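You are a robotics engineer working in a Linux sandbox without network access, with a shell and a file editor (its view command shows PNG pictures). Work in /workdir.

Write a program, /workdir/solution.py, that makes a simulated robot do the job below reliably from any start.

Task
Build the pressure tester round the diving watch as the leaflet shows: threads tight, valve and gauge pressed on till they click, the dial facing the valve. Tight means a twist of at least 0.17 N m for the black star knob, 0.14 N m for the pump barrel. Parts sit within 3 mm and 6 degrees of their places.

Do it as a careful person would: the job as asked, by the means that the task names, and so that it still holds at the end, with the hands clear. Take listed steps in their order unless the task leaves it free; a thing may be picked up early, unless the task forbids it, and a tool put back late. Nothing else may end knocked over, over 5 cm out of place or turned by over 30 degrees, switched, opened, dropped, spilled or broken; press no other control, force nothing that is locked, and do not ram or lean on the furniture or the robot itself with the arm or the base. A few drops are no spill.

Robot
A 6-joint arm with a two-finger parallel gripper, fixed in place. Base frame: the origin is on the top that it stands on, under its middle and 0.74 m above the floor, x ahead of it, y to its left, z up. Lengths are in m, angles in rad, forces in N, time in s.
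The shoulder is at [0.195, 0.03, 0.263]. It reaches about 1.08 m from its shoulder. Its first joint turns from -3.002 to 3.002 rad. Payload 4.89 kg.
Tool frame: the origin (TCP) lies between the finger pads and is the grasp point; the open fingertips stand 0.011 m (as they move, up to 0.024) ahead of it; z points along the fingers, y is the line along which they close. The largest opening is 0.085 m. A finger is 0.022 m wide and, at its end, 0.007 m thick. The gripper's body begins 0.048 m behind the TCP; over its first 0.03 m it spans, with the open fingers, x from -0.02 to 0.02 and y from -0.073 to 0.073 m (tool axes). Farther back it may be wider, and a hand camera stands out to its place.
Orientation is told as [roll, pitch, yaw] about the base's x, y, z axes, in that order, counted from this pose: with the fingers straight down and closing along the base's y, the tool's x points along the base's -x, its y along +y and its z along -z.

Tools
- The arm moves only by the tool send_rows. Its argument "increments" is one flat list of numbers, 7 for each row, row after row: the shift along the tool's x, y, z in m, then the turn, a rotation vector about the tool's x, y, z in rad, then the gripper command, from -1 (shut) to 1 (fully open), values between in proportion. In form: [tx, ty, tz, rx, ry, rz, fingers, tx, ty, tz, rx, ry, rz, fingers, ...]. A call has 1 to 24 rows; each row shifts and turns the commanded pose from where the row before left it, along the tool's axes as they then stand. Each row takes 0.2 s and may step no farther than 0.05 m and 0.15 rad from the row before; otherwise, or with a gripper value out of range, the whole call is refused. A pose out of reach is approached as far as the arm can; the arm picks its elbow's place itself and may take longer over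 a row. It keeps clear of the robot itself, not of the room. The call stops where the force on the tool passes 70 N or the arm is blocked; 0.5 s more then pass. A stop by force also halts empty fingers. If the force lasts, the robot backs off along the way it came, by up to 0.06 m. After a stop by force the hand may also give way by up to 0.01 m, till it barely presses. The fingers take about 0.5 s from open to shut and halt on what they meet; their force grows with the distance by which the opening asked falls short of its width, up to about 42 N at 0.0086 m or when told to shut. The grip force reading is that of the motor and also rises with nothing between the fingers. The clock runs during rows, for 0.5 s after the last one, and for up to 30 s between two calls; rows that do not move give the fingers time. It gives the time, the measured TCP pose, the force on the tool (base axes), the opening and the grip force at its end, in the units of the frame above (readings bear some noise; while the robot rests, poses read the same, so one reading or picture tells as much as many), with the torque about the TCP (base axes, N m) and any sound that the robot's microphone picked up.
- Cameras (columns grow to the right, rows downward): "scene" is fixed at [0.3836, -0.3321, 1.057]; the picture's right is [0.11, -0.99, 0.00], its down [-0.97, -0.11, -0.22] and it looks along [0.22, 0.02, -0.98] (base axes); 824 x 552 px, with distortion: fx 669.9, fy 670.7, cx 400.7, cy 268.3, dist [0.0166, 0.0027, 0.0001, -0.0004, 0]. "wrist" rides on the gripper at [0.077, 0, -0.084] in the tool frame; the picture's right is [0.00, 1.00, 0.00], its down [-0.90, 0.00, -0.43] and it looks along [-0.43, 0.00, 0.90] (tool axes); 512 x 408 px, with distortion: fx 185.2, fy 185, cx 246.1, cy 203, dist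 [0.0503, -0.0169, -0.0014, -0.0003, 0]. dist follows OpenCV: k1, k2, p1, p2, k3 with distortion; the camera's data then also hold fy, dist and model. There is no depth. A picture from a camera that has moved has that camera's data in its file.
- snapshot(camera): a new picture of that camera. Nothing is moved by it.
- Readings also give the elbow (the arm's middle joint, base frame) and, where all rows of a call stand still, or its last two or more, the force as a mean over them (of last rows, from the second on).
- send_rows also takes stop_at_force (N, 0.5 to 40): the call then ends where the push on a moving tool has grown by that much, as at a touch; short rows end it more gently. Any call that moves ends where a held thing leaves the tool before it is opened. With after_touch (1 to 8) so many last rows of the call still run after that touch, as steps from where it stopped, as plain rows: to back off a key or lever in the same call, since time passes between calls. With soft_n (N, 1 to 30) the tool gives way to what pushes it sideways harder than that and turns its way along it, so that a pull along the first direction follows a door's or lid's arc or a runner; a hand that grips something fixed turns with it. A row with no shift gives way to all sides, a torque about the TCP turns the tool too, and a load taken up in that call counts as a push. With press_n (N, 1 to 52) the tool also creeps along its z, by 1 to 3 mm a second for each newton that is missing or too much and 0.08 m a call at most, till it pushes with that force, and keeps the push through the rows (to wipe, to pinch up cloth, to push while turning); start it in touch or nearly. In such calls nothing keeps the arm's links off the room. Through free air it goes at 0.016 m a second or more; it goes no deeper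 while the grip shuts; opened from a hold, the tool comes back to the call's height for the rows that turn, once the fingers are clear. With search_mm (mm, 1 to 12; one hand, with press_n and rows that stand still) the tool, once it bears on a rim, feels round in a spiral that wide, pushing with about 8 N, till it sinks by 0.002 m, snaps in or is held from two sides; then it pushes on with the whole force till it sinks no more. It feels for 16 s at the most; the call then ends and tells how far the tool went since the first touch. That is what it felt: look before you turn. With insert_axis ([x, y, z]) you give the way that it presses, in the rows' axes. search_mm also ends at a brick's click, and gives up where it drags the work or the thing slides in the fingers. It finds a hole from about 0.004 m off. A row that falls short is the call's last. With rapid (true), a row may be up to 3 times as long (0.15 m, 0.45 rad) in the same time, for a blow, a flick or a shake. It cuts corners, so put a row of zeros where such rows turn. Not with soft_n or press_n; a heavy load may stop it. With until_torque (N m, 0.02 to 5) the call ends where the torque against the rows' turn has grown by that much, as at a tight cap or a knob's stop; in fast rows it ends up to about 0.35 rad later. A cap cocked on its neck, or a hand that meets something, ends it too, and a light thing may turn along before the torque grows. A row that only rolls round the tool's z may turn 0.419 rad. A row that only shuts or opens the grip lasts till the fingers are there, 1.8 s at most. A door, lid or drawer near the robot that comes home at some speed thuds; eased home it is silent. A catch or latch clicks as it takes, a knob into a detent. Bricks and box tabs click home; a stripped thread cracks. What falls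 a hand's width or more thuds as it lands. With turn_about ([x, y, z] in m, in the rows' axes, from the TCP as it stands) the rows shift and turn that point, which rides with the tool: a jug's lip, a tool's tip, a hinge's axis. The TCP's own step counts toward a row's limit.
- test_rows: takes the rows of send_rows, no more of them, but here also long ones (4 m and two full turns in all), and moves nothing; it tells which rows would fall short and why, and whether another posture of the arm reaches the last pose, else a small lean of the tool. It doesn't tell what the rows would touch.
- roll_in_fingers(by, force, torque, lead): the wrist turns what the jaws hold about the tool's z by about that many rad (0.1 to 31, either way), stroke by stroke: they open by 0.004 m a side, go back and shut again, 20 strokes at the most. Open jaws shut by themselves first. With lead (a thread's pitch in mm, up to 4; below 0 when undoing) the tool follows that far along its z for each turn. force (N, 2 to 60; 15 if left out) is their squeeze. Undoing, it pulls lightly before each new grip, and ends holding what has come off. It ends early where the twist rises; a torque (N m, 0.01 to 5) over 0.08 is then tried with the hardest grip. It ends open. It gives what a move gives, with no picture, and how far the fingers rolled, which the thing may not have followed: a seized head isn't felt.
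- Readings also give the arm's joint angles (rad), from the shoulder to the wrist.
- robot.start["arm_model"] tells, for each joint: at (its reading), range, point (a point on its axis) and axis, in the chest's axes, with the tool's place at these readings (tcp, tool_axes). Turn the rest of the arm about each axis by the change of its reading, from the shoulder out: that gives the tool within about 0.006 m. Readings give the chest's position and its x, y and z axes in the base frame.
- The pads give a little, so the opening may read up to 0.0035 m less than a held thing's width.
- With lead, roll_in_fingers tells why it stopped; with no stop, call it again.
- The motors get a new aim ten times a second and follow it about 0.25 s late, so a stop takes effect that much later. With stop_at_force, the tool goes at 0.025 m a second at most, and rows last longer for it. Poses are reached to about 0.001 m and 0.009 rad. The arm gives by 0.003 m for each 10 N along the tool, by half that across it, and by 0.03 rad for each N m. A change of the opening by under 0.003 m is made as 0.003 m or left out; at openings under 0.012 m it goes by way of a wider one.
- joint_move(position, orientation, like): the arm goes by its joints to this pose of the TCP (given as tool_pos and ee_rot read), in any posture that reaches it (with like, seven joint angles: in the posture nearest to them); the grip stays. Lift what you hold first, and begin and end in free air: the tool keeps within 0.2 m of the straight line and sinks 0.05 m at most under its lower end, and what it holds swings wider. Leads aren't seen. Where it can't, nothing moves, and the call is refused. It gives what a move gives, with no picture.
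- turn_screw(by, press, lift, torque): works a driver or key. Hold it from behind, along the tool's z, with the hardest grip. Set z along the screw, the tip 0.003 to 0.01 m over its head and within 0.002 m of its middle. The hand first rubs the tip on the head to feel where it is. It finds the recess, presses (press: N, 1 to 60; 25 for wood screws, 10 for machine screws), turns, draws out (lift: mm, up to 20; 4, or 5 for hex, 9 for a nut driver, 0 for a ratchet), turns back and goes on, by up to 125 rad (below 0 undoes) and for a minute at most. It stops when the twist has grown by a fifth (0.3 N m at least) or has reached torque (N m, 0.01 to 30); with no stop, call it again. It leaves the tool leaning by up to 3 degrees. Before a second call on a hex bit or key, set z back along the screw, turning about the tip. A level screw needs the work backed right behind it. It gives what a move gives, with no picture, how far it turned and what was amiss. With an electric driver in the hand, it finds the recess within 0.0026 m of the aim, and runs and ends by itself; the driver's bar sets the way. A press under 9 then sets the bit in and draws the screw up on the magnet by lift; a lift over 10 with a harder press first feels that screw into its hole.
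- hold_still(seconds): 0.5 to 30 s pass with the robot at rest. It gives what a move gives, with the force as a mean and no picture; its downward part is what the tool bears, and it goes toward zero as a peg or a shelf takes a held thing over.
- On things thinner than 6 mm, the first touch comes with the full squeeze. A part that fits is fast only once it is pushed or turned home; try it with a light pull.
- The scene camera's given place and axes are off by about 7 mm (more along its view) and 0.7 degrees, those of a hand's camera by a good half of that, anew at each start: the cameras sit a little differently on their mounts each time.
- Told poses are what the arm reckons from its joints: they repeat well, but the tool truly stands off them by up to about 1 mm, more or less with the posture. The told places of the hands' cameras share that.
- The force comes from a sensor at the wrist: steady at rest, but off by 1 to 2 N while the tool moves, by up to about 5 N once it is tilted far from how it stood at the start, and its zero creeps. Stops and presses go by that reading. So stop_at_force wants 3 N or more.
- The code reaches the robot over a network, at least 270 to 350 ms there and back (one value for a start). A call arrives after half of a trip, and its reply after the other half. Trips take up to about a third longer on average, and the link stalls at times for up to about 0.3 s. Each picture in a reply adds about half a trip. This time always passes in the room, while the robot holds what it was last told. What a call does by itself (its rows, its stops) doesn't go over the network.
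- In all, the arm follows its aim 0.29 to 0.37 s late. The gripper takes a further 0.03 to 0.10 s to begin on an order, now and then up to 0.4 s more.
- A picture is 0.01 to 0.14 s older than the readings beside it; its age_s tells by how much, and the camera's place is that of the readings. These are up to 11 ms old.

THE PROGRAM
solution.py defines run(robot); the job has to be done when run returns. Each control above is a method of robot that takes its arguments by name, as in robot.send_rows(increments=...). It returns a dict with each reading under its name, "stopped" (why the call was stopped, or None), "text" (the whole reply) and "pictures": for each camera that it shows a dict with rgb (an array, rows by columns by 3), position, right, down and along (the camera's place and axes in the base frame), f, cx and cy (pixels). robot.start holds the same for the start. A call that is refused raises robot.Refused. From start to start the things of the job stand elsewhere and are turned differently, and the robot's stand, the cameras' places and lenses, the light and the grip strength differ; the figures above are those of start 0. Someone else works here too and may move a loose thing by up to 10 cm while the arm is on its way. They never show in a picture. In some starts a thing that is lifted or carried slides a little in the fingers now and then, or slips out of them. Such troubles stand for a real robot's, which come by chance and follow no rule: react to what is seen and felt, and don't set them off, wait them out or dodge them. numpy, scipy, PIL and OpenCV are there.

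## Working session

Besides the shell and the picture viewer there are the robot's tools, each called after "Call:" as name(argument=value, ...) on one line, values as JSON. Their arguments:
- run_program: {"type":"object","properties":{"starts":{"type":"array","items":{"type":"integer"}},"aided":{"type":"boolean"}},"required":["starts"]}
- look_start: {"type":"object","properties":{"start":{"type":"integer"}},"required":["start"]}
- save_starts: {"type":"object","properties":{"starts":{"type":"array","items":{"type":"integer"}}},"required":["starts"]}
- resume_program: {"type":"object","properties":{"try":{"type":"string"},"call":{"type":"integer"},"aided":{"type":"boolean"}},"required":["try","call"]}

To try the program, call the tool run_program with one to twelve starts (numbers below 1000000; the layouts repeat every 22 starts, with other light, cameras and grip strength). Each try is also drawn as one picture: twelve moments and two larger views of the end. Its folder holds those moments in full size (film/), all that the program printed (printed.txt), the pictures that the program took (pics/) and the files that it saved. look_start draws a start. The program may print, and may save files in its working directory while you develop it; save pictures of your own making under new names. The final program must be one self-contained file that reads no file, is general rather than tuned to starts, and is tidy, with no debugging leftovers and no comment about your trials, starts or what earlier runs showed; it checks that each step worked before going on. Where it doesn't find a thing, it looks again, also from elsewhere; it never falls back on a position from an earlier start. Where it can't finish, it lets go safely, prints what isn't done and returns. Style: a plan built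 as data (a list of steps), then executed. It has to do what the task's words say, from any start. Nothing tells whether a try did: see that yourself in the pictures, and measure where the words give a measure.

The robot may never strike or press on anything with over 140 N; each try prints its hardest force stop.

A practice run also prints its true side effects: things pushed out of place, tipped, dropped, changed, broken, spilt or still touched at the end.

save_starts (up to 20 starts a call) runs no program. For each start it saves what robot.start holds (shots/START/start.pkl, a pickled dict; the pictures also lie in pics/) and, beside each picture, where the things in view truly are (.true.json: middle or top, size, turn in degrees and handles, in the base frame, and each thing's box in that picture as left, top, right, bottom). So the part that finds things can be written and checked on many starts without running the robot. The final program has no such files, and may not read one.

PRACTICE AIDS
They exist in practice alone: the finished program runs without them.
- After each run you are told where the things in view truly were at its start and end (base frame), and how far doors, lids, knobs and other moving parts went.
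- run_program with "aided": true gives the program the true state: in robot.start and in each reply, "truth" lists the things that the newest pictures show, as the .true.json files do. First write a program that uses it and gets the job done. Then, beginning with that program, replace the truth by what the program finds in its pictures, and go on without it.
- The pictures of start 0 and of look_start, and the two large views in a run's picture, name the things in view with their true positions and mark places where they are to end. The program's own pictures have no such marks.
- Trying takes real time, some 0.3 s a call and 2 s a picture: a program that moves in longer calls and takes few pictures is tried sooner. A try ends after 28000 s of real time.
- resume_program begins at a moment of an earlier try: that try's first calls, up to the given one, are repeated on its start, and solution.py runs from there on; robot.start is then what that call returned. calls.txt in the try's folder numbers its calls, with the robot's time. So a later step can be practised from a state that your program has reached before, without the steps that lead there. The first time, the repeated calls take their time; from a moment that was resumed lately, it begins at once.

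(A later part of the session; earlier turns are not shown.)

```bash
cd /workdir && cat src/55_bench.py
```

```text
# ---------------------------------------------------------------- the bench and what lies on it
# The bench's frame stands at the middle of the leaflet's foot; its y points to the wall.

TABLE = block(MAT, (-2000, 2000), (-2000, 2000), (-50, 0))
LEAFLET_AND_PROP = union([LEAFLET, block(WHITE, (-211, 211), (0, 303), (-60, 0)).at(turn(X, 60 * DEG)),
                          block(WHITE, (-211, 211), (90, 200), (0, 150))])
SURROUNDINGS = union([block(WHITE, (-2000, 2000), (205, 300), (0, 1500)),
                      block(WHITE, (470, 2000), (-10, 205), (0, 270)), block(WHITE, (-2000, -540), (-10, 205), (0, 270)),
                      block(WHITE, (600, 2000), (-570, 0), (0, 120))])
UNSEEN_ROOM = union([tube(WHITE, 3000, 0, 190, bore=200), tube(WHITE, 3000, 0, 265, bore=250)])
UNSEEN_PARTS = tube(WHITE, 3000, 0, ABOVE_ALL / MM)
WORK_AREA = (-0.5, -0.53, 0.002), (0.44, 0.13, 0.115)
BOARD_AREAS = {seal_board: (-0.224, -0.18), pump_board: (0.224, -0.18), knob_board: (0, -0.115), gear_board: (0.464, -0.18)}
PARTS = (ring, stand, watch, cylinder, lip_seal, lid, knob, knob, knob, valve, gauge, barrel, plunger)

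GOOD, SURE = 0.45, 0.55
ON_THE_TABLE = spread_of((5, 5, 0.3), (0.05, 0.05, 2))
AS_RECKONED = spread_of(1, 0.3)
AS_SHIFTED = spread_of((5, 5, 1), (0.3, 0.3, 3))
AS_SEATED = spread_of(0.2, 0.15)


@dataclass(eq=False)
class Thing:
    """A thing on the bench, its pose None while unknown. Once it is built in, seat is its pose on the tester's base."""
    kind: Kind
    pose: np.ndarray = None
    seat: np.ndarray = None
    last_seen: np.ndarray = None
    missed_at: list = field(default_factory=list)
    put_at: list = field(default_factory=list)
    failed_grips: list = field(default_factory=list)

    @property
    def solid(self):
        return self.kind.solid.at(self.pose)

    @property
    def centre(self):
        return centre(self.kind, self.pose)

    def lose(self):
        self.last_seen, self.pose, self.seat = self.centre, None, None


def best_of(results):
    return max(results, key=lambda result: result[0], default=(-1, None))


def solids_of(things):
    return union(thing.solid for thing in things if thing.pose is not None)


class Bench:
    """Where everything is, and the looking that finds it out."""

    def __init__(self, robot, arm):
        self.robot, self.arm = robot, arm
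        picture = robot.start["pictures"]["wrist"]
        self.camera = Camera(max(0, (picture["position"][2] - (arm.pose @ CAMERA_MOUNT)[2, 3]) / picture["along"][2]))
        self.base, self.gears = Thing(base), Solid()
        self.boards = [Thing(kind) for kind in BOARD_AREAS]
        self.parts = [Thing(kind) for kind in PARTS]
        self.frame, self.room = None, Solid()
        self.held = None
        self.surveys = 0

    def solids(self, *without):
        return solids_of(thing for thing in [self.base] + self.boards + self.parts if thing not in without)

    def world(self, *without):
        return TABLE + self.room + self.gears + self.solids(*without)

    def built(self):
        return [thing for thing in self.parts if thing.seat is not None]

    def has_built(self, kind):
        return any(thing.kind is kind for thing in self.built())

    def loose(self):
        return [thing for thing in self.parts if thing.seat is None and thing is not self.held]

    def tester(self):
        return union([BASE] + [thing.kind.solid.at(thing.seat) for thing in self.built()])

    def deck(self):
        """The middle of the chamber's top, as far as that is built."""
        tester = self.tester()
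        wide = ~tester.boxes & (tester.sizes[:, 0] > 0.016) & (tester.poses[:, 2, 2] > 0.9)
        return spot(self.base.pose, Z * tester[wide].bounds()[1][:, 2].max())

    def place_base(self, pose):
        self.base.pose = shift(pose[:3, 3] * (1, 1, 0)) @ turn(Z, heading(pose))
        for thing in self.built():
            thing.pose = self.base.pose @ thing.seat

    def build_in(self, thing, pose):
        thing.pose, thing.seat = pose, inverse(self.base.pose) @ pose

    def is_in_chamber(self, point):
        return norm(point[..., :2] - self.base.pose[:2, 3]) < 0.06

    def looks(self, kind, pose):
        """The sort of thing that a part looks like in a pose."""
        return LOOKS_IN_PLACE.get(kind, kind) if norm((centre(kind, pose) - self.base.pose[:3, 3])[:2]) < 0.015 else kind

    def free_spots(self, thing, near):
        """Poses on bare mat or wood within easy reach, well away from each other, from all things and from the bench's edge."""
        grid = np.stack(np.meshgrid(np.arange(-0.4, 0.4, 0.01), np.arange(-0.45, -0.08, 0.01), [0]), -1).reshape(-1, 3)
        points, world = apply(self.frame, grid), ROBOT_PLATE + self.room + self.gears + self.solids(thing)
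        is_slab = world.boxes & (world.bounds()[1][:, 2] < 0.011)
        off_wood = Solid(world.poses, world.sizes + Z, world.boxes, world.colours)[is_slab].distance(points, 0.12)
        points[:, 2] = 0.008 * (off_wood < 0)
        room = np.minimum(world[~is_slab].distance(points + Z * 0.004, 0.12), 1.5 * np.abs(off_wood))
        costs = (0.1 / np.maximum(room, 1e-3) + 20 * (norm(points - SHOULDER * X) - 0.55) ** 2 + norm(points - near)
                 + 8 * np.maximum(0, -0.3 - grid[:, 1]) + sum(0.5 * (norm(points - used) < 0.05) for used in thing.put_at))
        spots = []
        for _ in range(4):
            spots.append(shift(points[np.argmin(costs)]))
            costs[norm(points - spots[-1][:3, 3]) < 0.08] = np.inf
        return spots

    def set_down(self, thing, pose):
        """A part's pose, with its lowest point drawn toward the ground if it is next to that."""
        points, world = apply(pose, thing.kind.solid.skin(3 * MM)), self.world(thing)
        gap = world[world.boxes].cast(points[points[:, 2].argmin()] + Z * 0.004, -Z[None])[0][0] - 0.004
        return shift(-Z * 0.75 * gap) @ pose if abs(gap) < 0.0035 and thing.kind is not ring else pose

    # ------------------------------------------------------------ taking pictures

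    def snapshot(self):
        picture = self.robot.snapshot(camera="wrist")["pictures"]["wrist"]
        view = View(picture, self.camera, opening=self.arm.opening, held=self.arm.held)
        view.tool = view.told @ inverse(CAMERA_MOUNT)
        self.arm.agree_with(view.tool)
        return view

    def views_of(self, point, radius, subject=None, unseen=Solid()):
        """Yields close views of the space round a point, from ever new sides."""
        arm, world, others = self.arm, self.world() + unseen, self.solids(subject)
        arm.open_wide(world)
        options = itertools.product(round_about(12), np.array([0, 20, -20, 40]) * DEG, (0.05, 0.08, 0.12, 0.17, 0.23))
        yaw, lean, away = np.array(list(options)).T
        poses = shift(point) @ turn(Z, yaw) @ turn(Y, lean) @ DOWN @ shift(np.outer(away + radius, (0.2, 0, -1)) - 0.025 * X)
        joints = joints_for(poses)
        usable = arm_room(joints, world) > 0.012
        usable[usable] = room_for(arm.points(), poses[usable], world, 0.03) > 0.018
        poses, joints, eyes = poses[usable], joints[usable], (poses[usable] @ CAMERA_MOUNT)[:, :3, 3]
        probes = point + 0.7 * radius * np.vstack([Z, X, -X, Y, -Y])
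        depth = others[others.colours != GLASS].cast(eyes[:, None], probes - eyes[:, None])[0]
        costs = 8 * away[usable] + 0.5 * np.abs(lean[usable]) + 2 * np.mean(depth < 1 - radius / norm(eyes - point)[:, None], 1)
        for _ in range(min(len(costs), 12)):
            best = np.argmin(costs + 0.15 * norm((joints - arm.joints) * (3, 3, 3, 1, 1, 0.7)))
            costs[best] = np.inf
            try:
                travel(arm, poses[best], world)
            except NoWay:
                continue
            yield self.snapshot()
            costs += 3 * np.maximum(0, 1 - angle_between(eyes - point, eyes[best] - point) / (50 * DEG))

    def look_at(self, point, count, radius, subject=None, unseen=Solid()):
        return list(itertools.islice(self.views_of(point, radius, subject, unseen), count))

    # ------------------------------------------------------------ the tester, the leaflet and the boards

    def spot_base(self):
        """The base's rough pose, from the fixed camera. If the arm hides it, the arm swings aside."""
        for swing_by in (0, 0.5, -1):
            if swing_by:
                raised = self.arm.pose @ shift(-Z * max(0, 0.36 - self.arm.pose[2, 3]))
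                travel(self.arm, turn(Z, swing_by) @ raised, TABLE + UNSEEN_PARTS)
            view = View(self.robot.snapshot(camera="scene")["pictures"]["scene"], Camera())
            hidden = arm_shape(self.arm.joints)
            volume = Volume([view], np.eye(4), (-0.3, -1.2, 0.002), (1.3, 1, 0.04), base.grain, hidden)
            quality, pose = best_of(refine([view], base, pose, hidden) for pose in guesses(volume, base, 4))
            if quality > GOOD:
                return pose
        raise Trouble("the tester's base was not found")

    def find_base(self, reach):
        """Finds the base within reach of its supposed place, and corrects the hand camera's mount on it."""
        point, height = self.base.centre, self.tester().bounds()[1][:, 2].max() / MM
        unseen = UNSEEN_PARTS + tube(WHITE, reach / MM + 100, 0, height).at(shift(point * (1, 1, 0)))
        views = self.look_at(spot(self.base.pose, Z * 0.06), 5, 0.05, self.base, unseen)
        volume = Volume(views, shift(point * (1, 1, 0)), (-0.3, -0.3, 0.002), (0.3, 0.3, 0.04), base.grain)
        poses = guesses(volume, base, 4) + [self.base.pose]
        quality, pose = best_of(refine(views, base, pose, reaches=(10, 8, 6, 4, 3)) for pose in poses)
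        self.calibrate(views, pose)
        if score(views, self.tester(), self.base.pose) < GOOD:
            raise Trouble("the tester's base was not found")
        return views

    def calibrate(self, views, pose):
        for reaches in ((8, 6, 4, 3), (3, 2, 2)):
            pose = fit(views, self.tester(), pose, reaches, ON_THE_TABLE, camera=self.camera)
        self.place_base(pose)

    def find_leaflet(self, views):
        """Says whether the leaflet is found. It stands behind the base, on the side of the wooden boards, and faces it."""
        middle = self.base.pose[:3, 3]
        volume = Volume(views, shift(middle), (-0.7, -0.7, 0.006), (0.7, 0.7, 0.1), leaflet.grain)
        wood = volume.places(WOOD) - middle
        behind = unit(wood[norm(wood) < 0.3].sum(0))

        def faces_base(poses, _):
            x, y, _ = spot(inverse(poses), middle).T
            return (np.abs(x) < 0.15) & (np.abs(y + 0.26) < 0.13) & (poses[:, :3, 1] @ behind > 0.1)

        poses = [pose @ shift(X * x) for pose in guesses(volume, leaflet, 2, faces_base) for x in (-0.05, 0, 0.05)]
        quality, pose = best_of(refine(views, leaflet, pose, reaches=(12, 8, 5, 3, 2)) for pose in poses)
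        if quality > 0.4:
            self.frame, self.room = pose, (LEAFLET_AND_PROP + SURROUNDINGS).at(pose)
        return quality > 0.4

    def find_boards(self, views):
        volume = Volume(views, self.frame, (-0.58, -0.55, 0.008), (0.68, 0.09, 0.008), 0.008)
        for board in self.boards:
            def in_its_area(poses, _):
                local = inverse(self.frame) @ poses
                return (norm(local[:, :2, 3] - BOARD_AREAS[board.kind]) < 0.14) & (local[:, 0, 0] > 0.6)

            poses = guesses(volume, board.kind, 4, in_its_area)
            board.pose = best_of(refine(views, board.kind, pose, reaches=(8, 5, 3, 2)) for pose in poses)[1]
            if board.kind is gear_board and board.pose is not None:
                self.gears = GEARS.at(board.pose)

    def get_bearings(self):
        """Finds the base, the leaflet and with it the bench's frame, and then all the rest."""
        self.place_base(self.spot_base())
        self.room = UNSEEN_ROOM.at(self.base.pose)
        views = self.find_base(0.04)
        for _ in range(3):
            if self.find_leaflet(views):
                return self.survey(views)
            views += self.look_at(spot(self.base.pose, Z * 0.1), 4, 0.15)
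        raise Trouble("the leaflet was not found")

    def sight(self, host, view):
        """Renews the tester's place from a picture, and returns the pose in which that shows one of its parts."""
        tester, around = self.tester(), self.solids(self.base, *self.built())
        poses = [fit([view], tester, self.base.pose, reaches, known, around)
                 for reaches, known in (((4, 3, 2, 2), AS_RECKONED), ((10, 7, 5, 3, 2, 2), AS_SHIFTED))]
        quality, pose = best_of((edge_score([view], tester, pose, around) - toll, pose) for pose, toll in zip(poses, (0, 0.05)))
        if quality < 0.25:
            raise Moved("the tester is not where it was")
        self.place_base(pose)
        if host is self.base:
            return pose
        others = self.solids(host).at(pose @ inverse(self.base.pose))
        return fit([view], host.kind.solid, pose @ host.seat, (2, 2), AS_SEATED, others)

    # ------------------------------------------------------------ the loose parts

    def survey(self, views=()):
        """Looks over the whole bench, from other places each time, and finds the boards and the loose parts."""
        views, offset = list(views), 0.04 * np.sin(2 * self.surveys)
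        self.surveys += 1
        columns = [[(x + offset, y + offset / 2, 0) for y in (-0.39, -0.22, -0.06)[::(-1) ** number]]
                   for number, x in enumerate(np.linspace(-0.35, 0.33, 5))]
        for point in apply(self.frame, np.concatenate(columns)):
            views += self.look_at(point, 1, 0.09, unseen=UNSEEN_PARTS)
        self.calibrate(views, self.base.pose)
        self.find_leaflet(views)
        self.find_boards(views)
        for thing in self.loose():
            thing.pose = None
        doubts = self.find_parts(views)
        for thing in self.loose():
            for point in doubts.get(thing.kind, [])[:3]:
                if thing.pose is None:
                    closer = self.look_at(point, 2, 0.09, unseen=UNSEEN_PARTS)
                    quality, pose = self.search(closer + best_views(views, point, 2), thing, point, 0.025)
                    thing.pose = pose if quality > GOOD else None
        return views

    def is_vacant(self, kind, pose):
        taken = solids_of([self.base] + self.parts)
        return np.mean(taken.distance(apply(pose, kind.solid.skin(8 * MM)), 0.005) < 0.001) < 0.3

    def candidates(self, volume, kind, count, taken, wanted, decks=()):
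        """Rough poses for a part whose centre lies where it is wanted: the likeliest of all, and of the upright ones."""
        def is_possible(poses, floor):
            centres = centre(kind, poses)
            on_plate = BASE[:1].at(self.base.pose).distance(centres * (1, 1, 0) + Z * 0.01, 0.01) < 0
            on_floor = self.is_in_chamber(centres) if floor in decks else on_plate == (floor == PLATE_TOP)
            return wanted(centres) & on_floor & (taken.distance(centres, 0.01) > 0.001)

        totals, poses = matches(volume, kind, is_possible, decks)
        is_upright = poses[:, 2, 2] > 0.9
        return likeliest(kind, totals, poses, count) + likeliest(kind, totals[is_upright], poses[is_upright], 2)

    def find_parts(self, views):
        """Finds loose parts, the plainest first. Returns the likeliest places of those that stay in doubt."""
        tried, doubts = {kind: [] for kind in PARTS}, {}
        for least, plate in ((0.65, 1), (SURE, 1), (SURE, 1), (0.5, 0)):
            masked = LEAFLET.at(self.frame) + self.gears + solids_of(self.parts) + self.base.solid[1 - plate:]
            volume, others, results = Volume(views, self.frame, *WORK_AREA, 4 * MM, masked), self.solids(), []
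            for kind in dict.fromkeys(thing.kind for thing in self.loose() if thing.pose is None):
                barred = np.array([point for quality, point in tried[kind] if quality < 0.4]).reshape(-1, 3)
                missed = [point for thing in self.parts if thing.kind is kind for point in thing.missed_at]

                def is_new(centres):
                    return np.all(norm((centres[:, None] - barred)[..., :2]) > 0.006, 1)

                sort = kind if plate else kind.tumbled
                for pose in self.candidates(volume, sort, 4 * PARTS.count(kind), masked + self.base.solid, is_new):
                    quality, exact = refine(best_views(views, centre(kind, pose), 4), kind, pose, others)
                    quality -= 0.1 * sum(norm(point - centre(kind, exact)) < 0.02 for point in missed)
                    tried[kind].append((quality, centre(kind, pose)))
                    results.append((quality, kind, exact))
            for quality, kind, pose in sorted(results, key=lambda result: -result[0]):
                thing = next((thing for thing in self.loose() if thing.kind is kind and thing.pose is None), None)
                if thing and quality > least and self.is_vacant(kind, pose):
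                    thing.pose = pose
        for kind, places in tried.items():
            for _, point in sorted(places, key=lambda place: -place[0]):
                known = doubts.setdefault(kind, []) + [thing.centre for thing in self.parts if thing.pose is not None]
                if all(norm((point - other)[:2]) > 0.02 for other in known):
                    doubts[kind].append(point)
        return doubts

    def search(self, views, thing, point, reach, is_tumbled=False):
        """The best score and pose for a part within reach of a point. It may lie on the chamber, or lean on that."""
        kind, others, deck = thing.kind, self.solids(thing), self.deck()
        levels = deck[2] / MM + np.arange(24, -41, -8)
        decks = tuple(levels[levels > PLATE_TOP + 4]) * bool(norm((point - deck)[:2]) < reach + 0.06)
        half, top = reach + kind.solid.centred.extent + 0.015, 2 * kind.solid.centred.extent + max(decks + (25,)) * MM
        volume = Volume(views, shift(point * (1, 1, 0)), (-half, -half, 0.001), (half, half, top), 0.75 * kind.grain)
        twins = solids_of(other for other in self.parts if other.kind is kind and other is not thing)

        def is_wanted(centres):
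            return (norm((centres - point)[:, :2]) < reach) & (twins.distance(centres, 0.01) > 0.005)

        poses = self.candidates(volume, kind.tumbled if is_tumbled else kind, 12 if is_tumbled else 6, others, is_wanted, decks)
        poses += [thing.pose] * (thing.pose is not None) + [self.base.pose @ shift(Z * 0.03)] * (kind is cylinder and bool(decks))
        return best_of(refine(best_views(views, centre(kind, pose), 4), self.looks(kind, pose), pose, others) for pose in poses)

    def look_round(self, thing):
        """Looks for a part that has fallen or been moved, round the place where it was last seen."""
        point, thing.last_seen = thing.last_seen * (1, 1, 0), None
        views = self.look_at(point + Z * 0.02, 4, 0.1, thing, UNSEEN_PARTS)
        if norm((point - self.deck())[:2]) < 0.12:
            views += self.look_at(self.deck(), 2, 0.06, thing, UNSEEN_PARTS)
            self.calibrate(views, self.base.pose)
        quality, pose = self.search(views, thing, point, 0.13, True)
        if quality > 0.5 and self.is_vacant(thing.kind, pose):
            thing.pose = pose

    def locate(self, thing):
        """Takes a close look at a loose part, and returns the views. If it is gone, it is looked for near and far."""
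        for attempt in range(4):
            if attempt == 2:
                thing.last_seen = self.deck()
            if thing.pose is None and thing.last_seen is not None:
                self.look_round(thing)
            if thing.pose is None:
                self.survey()
            if thing.pose is not None:
                point, views = thing.centre, []
                for view in self.views_of(point, thing.kind.solid.centred.extent / 2, thing):
                    views.append(view)
                    if len(views) == 3 or len(views) == 1 and self.search(views, thing, point, 0.03)[0] < 0.3:
                        break
                quality, pose = self.search(views, thing, point, 0.03)
                if len(views) == 3 and (quality < SURE or norm(centre(thing.kind, pose) - point) > 0.015):
                    reach = 0.02 + thing.kind.solid.centred.extent
                    quality, pose = best_of([(quality, pose), self.search(views, thing, point, reach, True)])
                if quality > GOOD:
                    thing.pose = self.set_down(thing, pose)
                    return views
                thing.missed_at.append(point)
                thing.pose, thing.last_seen = None, None if attempt else point
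        raise Trouble(f"the {thing.kind.name} was not found")
```

```bash
cd /workdir && ./lq 033_start173 190 | awk '/===== 3 /{f=1} /===== 4 /{f=0} f'; echo; ./lq 033_start159 190 | awk '/===== 1 /{f=1} /===== 2 /{f=0} f'; echo;  ./lq 033_start165 190 | awk '/===== 23 /{f=1} /===== 24 /{f=0} f'
```

```text
===== 3 lay the watch on the stand call 213 t 445.0
located watch 0.68 [437.5  23.6  15.2] err [-0.5  0.6 -0.8] tilt 5.8 true 6
TAKE lean 0 hold 0 at [ 0.   6.  27.5] cost 3.80 open 56.0 56.0 tilts [6, 0] to [ 570.1 -227.2   60.3] tilt 0
reached [ 0.6  0.2 -0.5] [-0.1  0.2  0.1]
in hand [-5.2 -3.8  1. ] [-8.4  6.4  0.4] [0.22, 0.51] err [-1.1  2.4 -1.7] tilt 13.1 true 17
in hand [-6.4 -5.3  1.3] [-11.7  10.1   2.1] [0.52, 0.57] err [-0.5  1.6 -0.8] tilt 4.9 true 4
PRINT lay the watch on the stand: the diving watch met something on its way down
in hand [-6.4 -5.3  1.3] [-11.7  10.1   2.2] [0.61, 0.61] err [-0.2  1.5 -1.5] tilt 0.5 true 4
PRINT lay the watch on the stand: the diving watch met something on its way down
in hand [-6.3 -5.3  1.3] [-11.7  10.1   2.2] [0.53, 0.55] err [-0.3 -0.5 -0.3] tilt 0.5 true 3
inspected 0.67 [ 0.4 -0.8] 0.8 err [-0.3  0.3 -1.1] tilt 0.8 true 0 yaw 133 z 0.044
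located watch 0.68 [522.8  39.6  13.9] err [-1.2  0.6 -1.1] tilt 1.9 true 0
TAKE lean 0 hold 0 at [ 0.   3.  26.4] cost 0.79 open 56.0 56.0 tilts [2, 0] to [ 569.9 -227.4   60.3] tilt 0
reached [ 0.2 -0.   0.7] [-0.5 -0.2  0.1]
in hand [-0.1  0.1 -0. ] [ 0.  0. -0.] [0.55, 0.6] err [-0.1  1.4 -1.7] tilt 1.4 true 0
in hand [-0.1  0.1 -0. ] [ 0.   0.1 -0. ] [0.59, 0.61] err [-0.8  0.8 -1.8] tilt 0.2 true 2
in hand [-0.   0.1  0. ] [ 0.  0. -0.] [0.46, 0.48] err [-1.1  0.7 -1.5] tilt 0.4 true 1
inserted -0.5 [0.4 0.5 1.2]
inspected 0.35 [ 0.  -1.1] 1.5 err [-1.1  0.4 -1.4] tilt 1.5 true 0 yaw -179 z 0.067

===== 1 lay the black ring round the boss call 43 t 73.0
located ring 0.79 [ 227.1 -151.4   18.5] err [ 1.1  0.6 -0.5] tilt 0.8 true 0
TAKE lean -15 hold 0 at [-0.2 26.3 26.5] cost 2.49 open 23.4 14.4 tilts [16, 15] to [ 240.5 -449.5   36. ] tilt 0
reached [-0.8  0.4  1.7] [-0.2  0.1 -0.1]
in hand [-5.9 -0.7  1.5] [ 1.  13.7 -0.6] [0.0, 0.52] err [ 0.4  0.3 -0.8] tilt 13.0 true 12
in hand [-5.9 -1.5 -0.1] [-0.8 12.   0.4] [0.52, 0.58] err [ 0.8 -0.4 -0.4] tilt 2.5 true 3
PRINT lay the black ring round the boss: the black seal ring met something on its way down
in hand [-5.8 -1.6 -0. ] [-1.  12.   0.5] [0.58, 0.59] err [ 0.1 -0.5  0.1] tilt 0.5 true 2
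PRINT lay the black ring round the boss: the black seal ring met something on its way down
in hand [-5.7 -1.9  0.3] [-1.3 12.2  1.1] [0.51, 0.58] err [ 0.9  0.1 -0.2] tilt 0.3 true 2
  SHIFTED clear cylinder 10 tilt 0 -> 0 z 0.048
  SHIFTED black seal ring 8 tilt 2 -> 0 z 0.011
located ring 0.83 [ 380.4 -233.4   11.2] err [1.4 0.6 0.2] tilt 0.5 true 0
TAKE lean 0 hold 0 at [-6.  26.3 25.7] cost 0.76 open 23.4 23.4 tilts [0, 0] to [ 240.4 -449.6   36. ] tilt 0
reached [-0.2  0.7  2.2] [ 0.1 -0.3 -0.3]
  SHIFTED black seal ring 7 tilt 0 -> 0 z 0.011
in hand [ 6.   0.1 -0.1] [ 1.6 -0.6  1.2] [-0.02, 0.76] err [ 1.4 -0.4 -0.7] tilt 1.4 true 0
PRINT lay the black ring round the boss: the part slipped out of the fingers
looked round ring 0.77 err [ 1.5  0.1 -0.5] tilt 0.4 true 0 [(array([ 345., -234.,   11.]), 0)]
located ring 0.82 [ 346.2 -234.2   10.9] err [ 1.2 -0.2 -0.1] tilt 0.5 true 0
TAKE lean 0 hold 0 at [-6.  26.3 25.7] cost 0.99 open 23.4 23.4 tilts [1, 0] to [ 240.4 -449.6   36. ] tilt 0
reached [0.4 0.2 1.7] [-0.2  0.1 -0.1]
  SHIFTED black seal ring 7 tilt 0 -> 0 z 0.011
in hand [ 5.5 -0.   0. ] [ 0.9 -0.8  1. ] [0.01, 0.77] err [ 1.  -0.6  0.2] tilt 1.3 true 0
in hand [ 5.5 -0.   0. ] [ 0.9 -0.8  1. ] [0.53, 0.53] err [ 1.6 -0.6  0.4] tilt 0.3 true 1
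in hand [ 5.5  0.  -0. ] [ 0.9 -0.8  1. ] [0.41, 0.42] err [2.1 0.2 0.4] tilt 0.6 true 1
inserted 10.9 [ 0.4 -0.9  0. ]
  SHIFTED black seal ring 11 tilt 1 -> 0 z 0.025
inspected 0.5 [0.2 0.5] 2.3 err [1.3 0.2 0. ] tilt 2.3 true 0 yaw 121 z 0.025

===== 23 screw the pump barrel onto its stud call 895 t 1911.4
located barrel 0.79 [  87.4 -648.6   17.5] err [0.4 0.4 0.5] tilt 95.8 true 96
TAKE lean 60 hold 1 at [22.1  0.  51.9] cost 2.47 open 37.8 37.8 tilts [56, 60] to [  63.5 -559.4    0. ] tilt 0
reached [-0.5 -0.1 -4.7] [0.2 0.1 0.2]
PRINT screw the pump barrel onto its stud: the part slipped out of the fingers
looked round barrel 0.84 err [-0.1 -0.1  0.6] tilt 95.7 true 96 [(array([  92., -644.,   17.]), 96)]
located barrel 0.8 [  91.8 -644.1   17.4] err [-0.2 -0.1  0.4] tilt 95.8 true 96
TAKE lean -60 hold 1 at [-22.1   0.   51.9] cost 2.64 open 37.8 37.8 tilts [56, 60] to [  63.5 -559.4    0. ] tilt 0
PRINT screw the pump barrel onto its stud: the fingers met something on their way to a part
located barrel 0.79 [  91.8 -644.1   17.3] err [-0.2 -0.1  0.3] tilt 95.6 true 96
TAKE lean 52 hold 1 at [19.5  0.  61. ] cost 3.97 open 28.8 37.8 tilts [51, 52] to [  63.5 -559.4    0. ] tilt 0
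PRINT screw the pump barrel onto its stud: no clear way for the arm
located barrel 0.79 [  92.1 -644.    17.4] err [ 0.1 -0.   0.4] tilt 95.8 true 96
TAKE lean -52 hold 1 at [-19.5   0.   61. ] cost 3.95 open 28.8 37.8 tilts [52, 52] to [  63.5 -559.4   -0. ] tilt 0
PRINT screw the pump barrel onto its stud: no clear way for the arm
located barrel 0.79 [  92.  -644.2   17.4] err [-0.  -0.2  0.4] tilt 95.7 true 96
TAKE lean 60 hold 1 at [22.1  0.  51.9] cost 5.55 open 37.8 37.8 tilts [56, 60] to [  63.5 -559.4    0. ] tilt 0
reached [ 0.4 -0.5 -4.1] [-0.1  0.   0.3]
in hand [0.1 0.  2.9] [ 0. -0.  0.] [0.61, 0.62] err [-1.3 -0.2  1.2] tilt 95.6 true 96
in hand [0.1 0.  2.9] [ 0. -0.  0.] [0.67, 0.69] err [ 0.1 -1.6  1.3] tilt 0.1 true 0
located barrel 0.74 [  63.5 -557.9   46.3] err [0.5 0.1 0.3] tilt 0.3 true 0
TAKE lean 0 hold 0 at [ 0.   0.  99.4] cost 0.17 open 41.4 41.4 tilts [0, 0] to [ 239.8 -547.4   29.6] tilt 0
reached [0.4 0.1 0.2] [-0.1  0.2 -0.3]
in hand [-1.7 -0.1 -0. ] [-0.3  0.4  0. ] [0.48, 0.6] err [-0.   0.7  0.2] tilt 0.3 true 0
in hand [-1.7 -0.1 -0.1] [-0.2  0.4  0. ] [0.33, 0.33] err [ 0.7 -0.8  0.4] tilt 0.2 true 0
in hand [-1.7 -0.1 -0.1] [-0.3  0.4  0. ] [0.24, 0.24] err [ 0.6 -0.9  0.3] tilt 0.2 true 0
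inserted 4.4 [ 0.7 -0.8 -0.9]
TURNS  [2.8] 6 [5.8] 3 [4.0] 1 err [ 0.8  1.  -0.4] tilt 0.0 true 0
```

```bash
cd /workdir && cat src/50_grips.py; cat exp/dev.py
```

```text
# ---------------------------------------------------------------- grips

APPROACH = 0.05
LEANS = np.arange(-172.5, 181, 7.5) * DEG
LEAST_GAP = 0.7 * MM


@dataclass(eq=False)
class Hold:
    """A place where the pads may pinch a part: the ends of the line between them and the width there, in mm.

    The fingers shut across the part's axis, at one of the azimuths, unless that is skewed about the part's y.
    A soft part gives way to them as far as they are asked to shut, and with little force.
    """
    start: tuple
    end: tuple
    width: float
    azimuths: tuple = tuple(range(0, 360, 15))
    most_slant: float = 90
    squeeze: float = 9
    cost: float = 0
    skew: float = 0
    is_soft: bool = False

    def is_held(self, opening, force):
        if self.is_soft:
            return opening < self.width * MM and force > 1.5
        return -0.006 < opening - self.width * MM < 0.003 and force > 3


@dataclass(eq=False)
class Grip:
    """The tool's pose in a part's frame, and the turns about the part's axis that give the same grip."""
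    hold: Hold
    pose: np.ndarray
    turns: np.ndarray
    lean: float
    cost: float

    @property
    def width(self):
        return self.hold.width * MM

    @property
    def is_square(self):
        """Whether the tool's axis is that of the part, so that a roll of the wrist screws it."""
        return abs(self.lean) < DEG and norm(self.pose[:2, 3]) < MM


def end_to_end(length):
    return Hold((0, -2, length / 2), (0, 2, length / 2), length, tuple(range(90, 450, 15)), most_slant=1, cost=1.5, skew=90)


def corner_to_corner(length, width):
    azimuths = tuple(np.arctan2(length, width) / DEG + np.arange(0, 360, 15))
    return replace(end_to_end(length), width=np.hypot(length, width), azimuths=azimuths, most_slant=31, cost=2.5)


def by_a_lug(angle):
    start, end = ((radius * np.cos(angle), radius * np.sin(angle), 4.5) for radius in (36, ROD_CIRCLE))
    return Hold(start, end, 20.2, (angle / DEG, angle / DEG + 180), cost=1)


# A part is built in by its first hold; the others serve to turn it over or to bring it out into the open.
HOLDS = {
    ring: [Hold((0, 26.3, 1.6), (0, 26.3, 3.4), 7.4, most_slant=46)],
    stand: [Hold((0, 0, 33), (0, 0, 38.3), 36.2), Hold((0, 0, 9), (0, 0, 12), 17.2, cost=0.5), end_to_end(38.3)],
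    watch: [Hold((0, 0, 3.5), (0, 0, 8), 40, (90, 270)), Hold((0, -1.6, 4), (0, -1.6, 9), 36.8, (0, 180), cost=1)],
    cylinder: [Hold((0, 0, 62), (0, 0, 80), 59.2, squeeze=5), Hold((0, 0, 25), (0, 0, 55), 59.2, squeeze=5, cost=0.5)],
    lip_seal: [Hold((0, 23.2, 6.5), (0, 23.2, 12), 13.3, most_slant=46),
               Hold((0, 0, 5.8), (0, 0, 11), 59.8, squeeze=17, cost=1.5, is_soft=True)],
    lid: [Hold((0, 0, 9), (0, 0, 25), 24)] + [by_a_lug(angle) for angle in ROD_ANGLES],
    knob: [Hold((0, 0, 6), (0, 0, 16.2), 24.5, tuple(range(0, 360, 30))), end_to_end(16.2)],
    valve: [Hold((0, 0, 14), (0, 0, 24.5), 13.6), Hold((0, 0, 2), (0, 0, 12), 11.6, cost=1), end_to_end(24.5),
            corner_to_corner(24.5, 12.3)],
    gauge: [Hold((0, -9, 43.9), (0, 9, 43.9), 49.8, (90, 270), cost=abs(skew) / 100, skew=skew) for skew in (0, 25, -25, 45, -45)]
    + [Hold((0, 0, 2), (0, 0, 16), 15.6, (90, 270), cost=1), Hold((0, 0, 38), (0, 0, 52), 18.5, (0, 180), cost=1)],
    barrel: [Hold((0, 0, 77.7), (0, 0, 92), 25.4), Hold((0, 0, 30), (0, 0, 62), 21.8, cost=0.1),
             Hold((0, 0, 1), (0, 0, 13), 23.4, cost=1)],
    plunger: [Hold((0, 0, 75.8), (0, 0, 87), 27.8), Hold((0, 0, 35), (0, 0, 58), 5.8, cost=1),
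              Hold((0, 0, 1), (0, 0, 12), 15, cost=1.5)],
}


@lru_cache(None)
def grips_of(kind):
    """All grips in which the pads cover enough of a hold."""
    found = []
    for hold in HOLDS[kind]:
        ends, tip = np.array([hold.start, hold.end]) * MM, fingertip(hold.width * MM)
        turns, length = turn(Z, np.array(hold.azimuths) * DEG), norm(ends[1] - ends[0])
        sides = shift(ends.mean(0)) @ turn(Y, hold.skew * DEG) @ turns
        line, wanted = apply(inverse(sides[0]), np.linspace(*ends, 12)), min(length, 0.014)
        leans = LEANS[np.abs(np.sin(LEANS)) <= np.sin(hold.most_slant * DEG) + 1e-6]
        for lean, side, depth in itertools.product(leans, (0, -3, 3, -6, 6, -8.5, 8.5), (-2, 0, 1.4, 2.5, 4.5, 7, 10, 14)):
            pose = turn(Y, lean) @ DOWN @ shift((side * MM, 0, depth * MM - tip))
            x, _, z = apply(inverse(pose), line).T
            inset = np.minimum(11 * MM - np.abs(x), tip - z)
            covered = np.mean(inset > 0) * length
            if covered > 0.6 * wanted and inset.max() > 2 * MM:
                cost = hold.cost + max(0, 1 - covered / wanted) + 0.03 * abs(side) + 0.6 * max(0, 1 - inset.max() / 0.008)
                if kind.folds == 1:
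                    found += [Grip(hold, turned @ pose, np.eye(4)[None], lean, cost) for turned in sides]
                else:
                    found.append(Grip(hold, sides[0] @ pose, turns, lean, cost))
    return found


def openings(grip):
    """Openings with which the fingers may come and go, the roomiest first."""
    return [min(grip.width + gap, WIDEST) for gap in (0.016, 0.007)]


def tilt_cost(poses):
    tilt = angle_between(poses[..., :3, 2], -Z)
    return np.where(tilt < 64 * DEG, 0.5 * tilt ** 2, np.inf)


def stance_cost(poses, world):
    """How awkward tool poses are for the arm, together with the ways to them; infinite where it cannot take them."""
    cost = tilt_cost(poses)
    for way in (poses, shift(Z * 0.08) @ poses, poses @ shift(-Z * APPROACH)):
        joints = joints_for(way)
        room = arm_room(joints, world)
        cramped = np.maximum(0, 0.45 - np.minimum(joints - JOINT_LOW, JOINT_HIGH - joints)).sum(1)
        cost = np.where(room > 0.008, cost + 10 * (0.03 - room) + cramped, np.inf)
    return cost + 2 * (arm_room(joints_for(shift(Z * 0.09) @ way), world) < 0.008)


def gap_cost(grip, pose, way_in, world):
    """How tight it is for the hand to come to a pose along a direction and shut, and the best opening for that."""
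    lowest = apply(pose, hand_points(grip.width, True))[:, 2].min()
    is_floor = (world.bounds()[1][:, 2] < lowest + 0.001) & world.boxes
    under = room_for(hand_points(grip.width, True), pose, world[is_floor], 0.003)[0]
    beside = room_for(hand_points(grip.width, True), pose, world[~is_floor], 0.006)[0]
    if min(under, beside) < LEAST_GAP:
        return np.inf, None
    way = shift(-np.outer((0, 0.005, 0.012, 0.025, 0.04, 0.06), way_in)) @ pose
    gaps = [min(room_for(hand_points(opening, True), way, world[~is_floor], beside).min(), (opening - grip.width) / 1.5)
            for opening in openings(grip)]
    if max(gaps) < LEAST_GAP:
        return np.inf, None
    return 2 * MM / max(gaps) - 1 / 3 + 0.5 * MM / under - 1 / 6, openings(grip)[int(np.argmax(gaps))]


@dataclass
class Move:
    """How to take a part and where to put it down: the tool's pose on the part, and the openings at both ends."""
    grip: Grip
    on_part: np.ndarray
    opening: float
    goal: np.ndarray
    release: float
    cost: float


def plan_move(thing, goals, world, grips, goal_costs=0):
    """The best way to take a part to one of the goals, or None. Grips like those that have failed on it come last."""
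    options = [(grip, turned @ grip.pose) for grip in grips for turned in grip.turns]
    at_end = {grip: (tilt_cost(goals @ grip.pose) + goal_costs).min() for grip in grips}
    poses = thing.pose @ np.array([on_part for _, on_part in options])
    bounds = np.array([grip.cost + at_end[grip] for grip, _ in options])
    for failed in thing.failed_grips:
        bounds += 3 * ((norm((poses - failed)[:, :3, 3]) < 0.02) & (norm(to_step(inverse(failed) @ poses)[:, 3:]) < 25 * DEG))
    usable = np.flatnonzero(np.isfinite(bounds + tilt_cost(poses)))
    tips = np.array([(0.011, options[i][0].width / 2 + 0.004, fingertip(options[i][0].width)) for i in usable]).reshape(-1, 1, 3)
    corners = apply(poses[usable], tips * [(1, 1, 1), (1, -1, 1), (-1, 1, 1), (-1, -1, 1)])
    usable = usable[world.distance(corners, 0.003).min(1) > LEAST_GAP]
    bounds[usable] += stance_cost(poses[usable], world)

    @lru_cache(None)
    def best_end(grip):
        best, tools = (np.inf, None, None), goals @ grip.pose
        if room_for(hand_points(grip.width + 0.006, True), grip.pose, thing.kind.solid, 0.01)[0] > 0.3 * MM:
            costs = stance_cost(tools, world) + goal_costs
            for i in np.argsort(costs)[:30]:
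                if costs[i] + 0.03 < best[0]:
                    tight, opening = gap_cost(grip, tools[i], -Z, world)
                    best = min(best, (costs[i] + tight, tools[i], opening), key=lambda end: end[0])
        return best

    best, move, hopeless = np.inf, None, set()
    for tried, i in enumerate(usable[np.argsort(bounds[usable])]):
        grip, on_part = options[i]
        if bounds[i] + 0.002 * tried * (move is not None) >= best or tried > 3000:
            break
        if grip in hopeless:
            continue
        cost, opening = gap_cost(grip, poses[i], poses[i, :3, 2], world)
        cost += bounds[i] - at_end[grip]
        if cost + at_end[grip] < best:
            end_cost, tool, release = best_end(grip)
            if cost + end_cost < best:
                best = cost + end_cost
                move = Move(grip, on_part, opening, tool @ inverse(on_part), release, best)
            elif tool is None:
                hopeless.add(grip)
    return move


def resting(kind, up):
    """The pose in which a part rests on the origin with a direction up. The ring may be let go a little higher."""
    pose = swing(np.array(up), Z) @ shift(-kind.solid.middle)
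    return shift(Z * ((kind is ring) * 0.003 - kind.solid.at(pose).bounds()[0][:, 2].min())) @ pose


def tilted(kind, degrees):
    """The poses in which a part rests on the origin with its axis tilted by an angle, each turned all round."""
    sides = {gauge: (90, 270), watch: (0, 90, 180, 270), lid: (30, 90, 150, 210, 270, 330)}.get(kind, (0, 180))
    ups = (turn(Z, np.array(sides[:len(sides) if degrees % 180 else 1]) * DEG) @ turn(Y, degrees * DEG))[:, :3, 2]
    return np.concatenate([turn(Z, round_about(12)) @ resting(kind, up) for up in ups])


def plan_detour(thing, spots, world, finish=None):
    """A move to a free spot, after which the part is nearer to its goal than now. finish plans the last move."""
    kind = thing.kind

    def to_spot(tilts_there, onward=None):
        for degrees, place in itertools.product(tilts_there, spots):
            goals = place @ tilted(kind, degrees)
            move = plan_move(thing, goals, world, grips_of(kind))
            if move and onward:
                moves = [onward(Thing(kind, goal)) for goal in (goals if degrees or kind.folds == 1 else goals[:1])]
                move = plan_move(thing, goals, world, grips_of(kind), [later.cost if later else np.inf for later in moves])
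            if move:
                return move
        return None

    def stand_up(lying):
        return plan_move(lying, spots[0] @ tilted(kind, 0), world, grips_of(kind))

    if kind in (ring, watch, lip_seal, lid):
        return to_spot([0], finish) or to_spot([30, 45, 60, 68, 75, 180])
    return (to_spot([90, 0] if kind is gauge else [0, 90], finish) or to_spot([90, 70, 110], stand_up)
            or to_spot([90, 70, 110, 180]))
import sys; sys.path.insert(0,'/workdir')
from lib import *
import pickle,time,glob
from mont import mont
np.set_printoptions(precision=3,suppress=True,linewidth=200)
def load(path):
    d=pickle.load(open(path,'rb')); cam=Camera(); sc=Camera()
    for l in d['log']:
        l['view']=View(l['pic'],cam,l['pose'],l['opening']) if l['cam']=='wrist' else View(l['pic'],sc)
    d['cam']=cam; d['scene']=sc; d['T']={t['name']:t for t in d['start']['truth']}
    return d
def base_truth(d):
    t=d['T']['tester base']; return shift(np.array(t['centre'])*[1,1,0])@turn(Z,t['yaw']*DEG)@shift([-0.0303,0.0024,0])
def bgr(view): return np.clip(view.image[...,::-1]*(165/WHITE_LEVEL),0,255).astype(np.uint8)
def overlay(view,items,centre=None,half=None,size=400,reach=2):
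    if centre is None:
        s,p=items[0]; lo,hi=s.at(p).bounds(); centre=(lo.min(0)+hi.max(0))/2; half=half or norm(hi.max(0)-lo.min(0))*0.6
    c,dep=view.project(centre); k=size/(2*half*view.focal/dep)
    M=np.array([[k,0,size/2-k*c[0]],[0,k,size/2-k*c[1]]])
    im=cv2.warpAffine(bgr(view),M,(size,size),flags=cv2.INTER_CUBIC)
    for s,p in items:
        m=match_edges(view,s,p,reach)
        if m is None: continue
        px=view.project(apply(p,m.points))[0]*k+M[:,2]
        for q,w,o in zip(px,m.weights,m.offsets):
            cv2.circle(im,(int(round(q[0]*8)),int(round(q[1]*8))),8,(0,255,0) if w>0.1 and abs(o)<0.7 else (255,0,255),-1,cv2.LINE_AA,3)
    return im

def calibrated(s,run='009'):
    import os
    d=load(f'runs/{run}_start{s}/data.pkl'); f=f'runs/{run}_start{s}/cal.pkl'
    if os.path.exists(f): d['cam'].error,d['scene'].error,d['base']=pickle.load(open(f,'rb'))
    else:
        V=[l['view'] for l in d['log'] if l['cam']=='wrist']; K=spread_of((5,5,0.3),(0.05,0.05,2))
        B=fit(V[:6],BASE,base_truth(d),(10,8,6,4,3),known=K,camera=d['cam']); d['base']=fit(V,BASE,B,(3,2,2),known=K,camera=d['cam'])
        pickle.dump((d['cam'].error,d['scene'].error,d['base']),open(f,'wb'))
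    d['V']=[l['view'] for l in d['log'] if l['cam']=='wrist']
    return d
SOL={'black seal ring':RING,'watch stand':STAND,'diving watch':WATCH,'clear cylinder':CYLINDER,'orange lip seal':LIP_SEAL,'chamber lid':LID,'pump plunger':PLUNGER,'black star knob':KNOB,'pressure gauge':GAUGE,'red bleed valve':VALVE,'pump barrel':BARREL}
def middle(s):
    p=s.skin(0.002); return (p.min(0)+p.max(0))/2

KINDS = {k.name: k for k in (ring, stand, watch, cylinder, lip_seal, lid, knob, valve, gauge, barrel, plunger, base, leaflet, seal_board, pump_board, knob_board, gear_board)}
def mm(v): return np.round(np.array(v) / MM, 1)
def st(p):
    s = to_step(p); return f'{mm(s[:3])} {np.round(s[3:] / DEG, 1)}'
def state(run,tag):
    d=pickle.load(open(glob.glob(f'runs/{run}*')[0]+f'/state_{tag}.pkl','rb'))
    bench = Bench.__new__(Bench); bench.camera = Camera()
    bench.camera.error, bench.camera.mat, bench.fixtures = d['error'], d['mat'], Solid(*d['fixtures'])
    bench.leaflet=d.get('leaflet'); bench.things = [Thing(KINDS[n], p, s) for n, p, s in d['things']]; bench.base = next(t for t in bench.things if t.kind is base)
    return bench
def shots(run,bench):
    S=pickle.load(open(glob.glob(f'runs/{run}*')[0]+'/shots.pkl','rb')); V=[]
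    for s in S:
        v=View(s['pic'],bench.camera,opening=s['last']['opening']); v.tool=v.told@inverse(CAMERA_MOUNT); v.n=s['n']; v.truth=s['reply'].get('truth'); V.append(v)
    return V
def get(bench,kind): return next(t for t in bench.things if t.kind is kind)

import lib, os
class Spy:
    pass
def job_of(run, number):
    class Loader(pickle.Unpickler):
        def persistent_load(self, p):
            return PLAN[p[1]] if p[0] == 'step' else getattr(lib, p[1]) if p[0] == 'cls' else KINDS[p[1]] if p[0] == 'kind' else None if p[0] == 'robot' else HOLDS[KINDS[p[1]]][p[2]]
    return Loader(open(f'runs/{run}/job_{number}.pkl', 'rb')).load()[1]
def views(run, camera, first=0, last=None):
    S = pickle.load(open(f'runs/{run}/shots.pkl', 'rb'))
    files = sorted((f for f in glob.glob(f'runs/{run}/pics/*.png') if not os.path.basename(f).startswith('000_')), key=lambda f: int(os.path.basename(f).split('_')[0]))
    import json
    k0 = next(k for k, f in enumerate(files) if norm(np.subtract(json.load(open(f[:-3] + 'json'))['position'], S[0]['pic']['position'])) < 3e-4)
    files = files[k0:]
    V = []
    for i, (s, f) in list(enumerate(zip(S, files)))[first:last]:
        if s['cam'] != 'wrist': continue
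        v = View(dict(s['pic'], rgb=cv2.imread(f)[..., ::-1]), camera, opening=s['opening']); v.tool = v.told @ inverse(CAMERA_MOUNT); v.n = s['n']; v.i = i; v.truth = s['truth']; V.append(v)
    return V
def truths(V):
    TT = {}
    for v in V:
        for n in KINDS:
            x = [t for t in v.truth or [] if t['name'] == n]
            if x and len(x) >= len(TT.get(n, [])): TT[n] = x
    return TT
```

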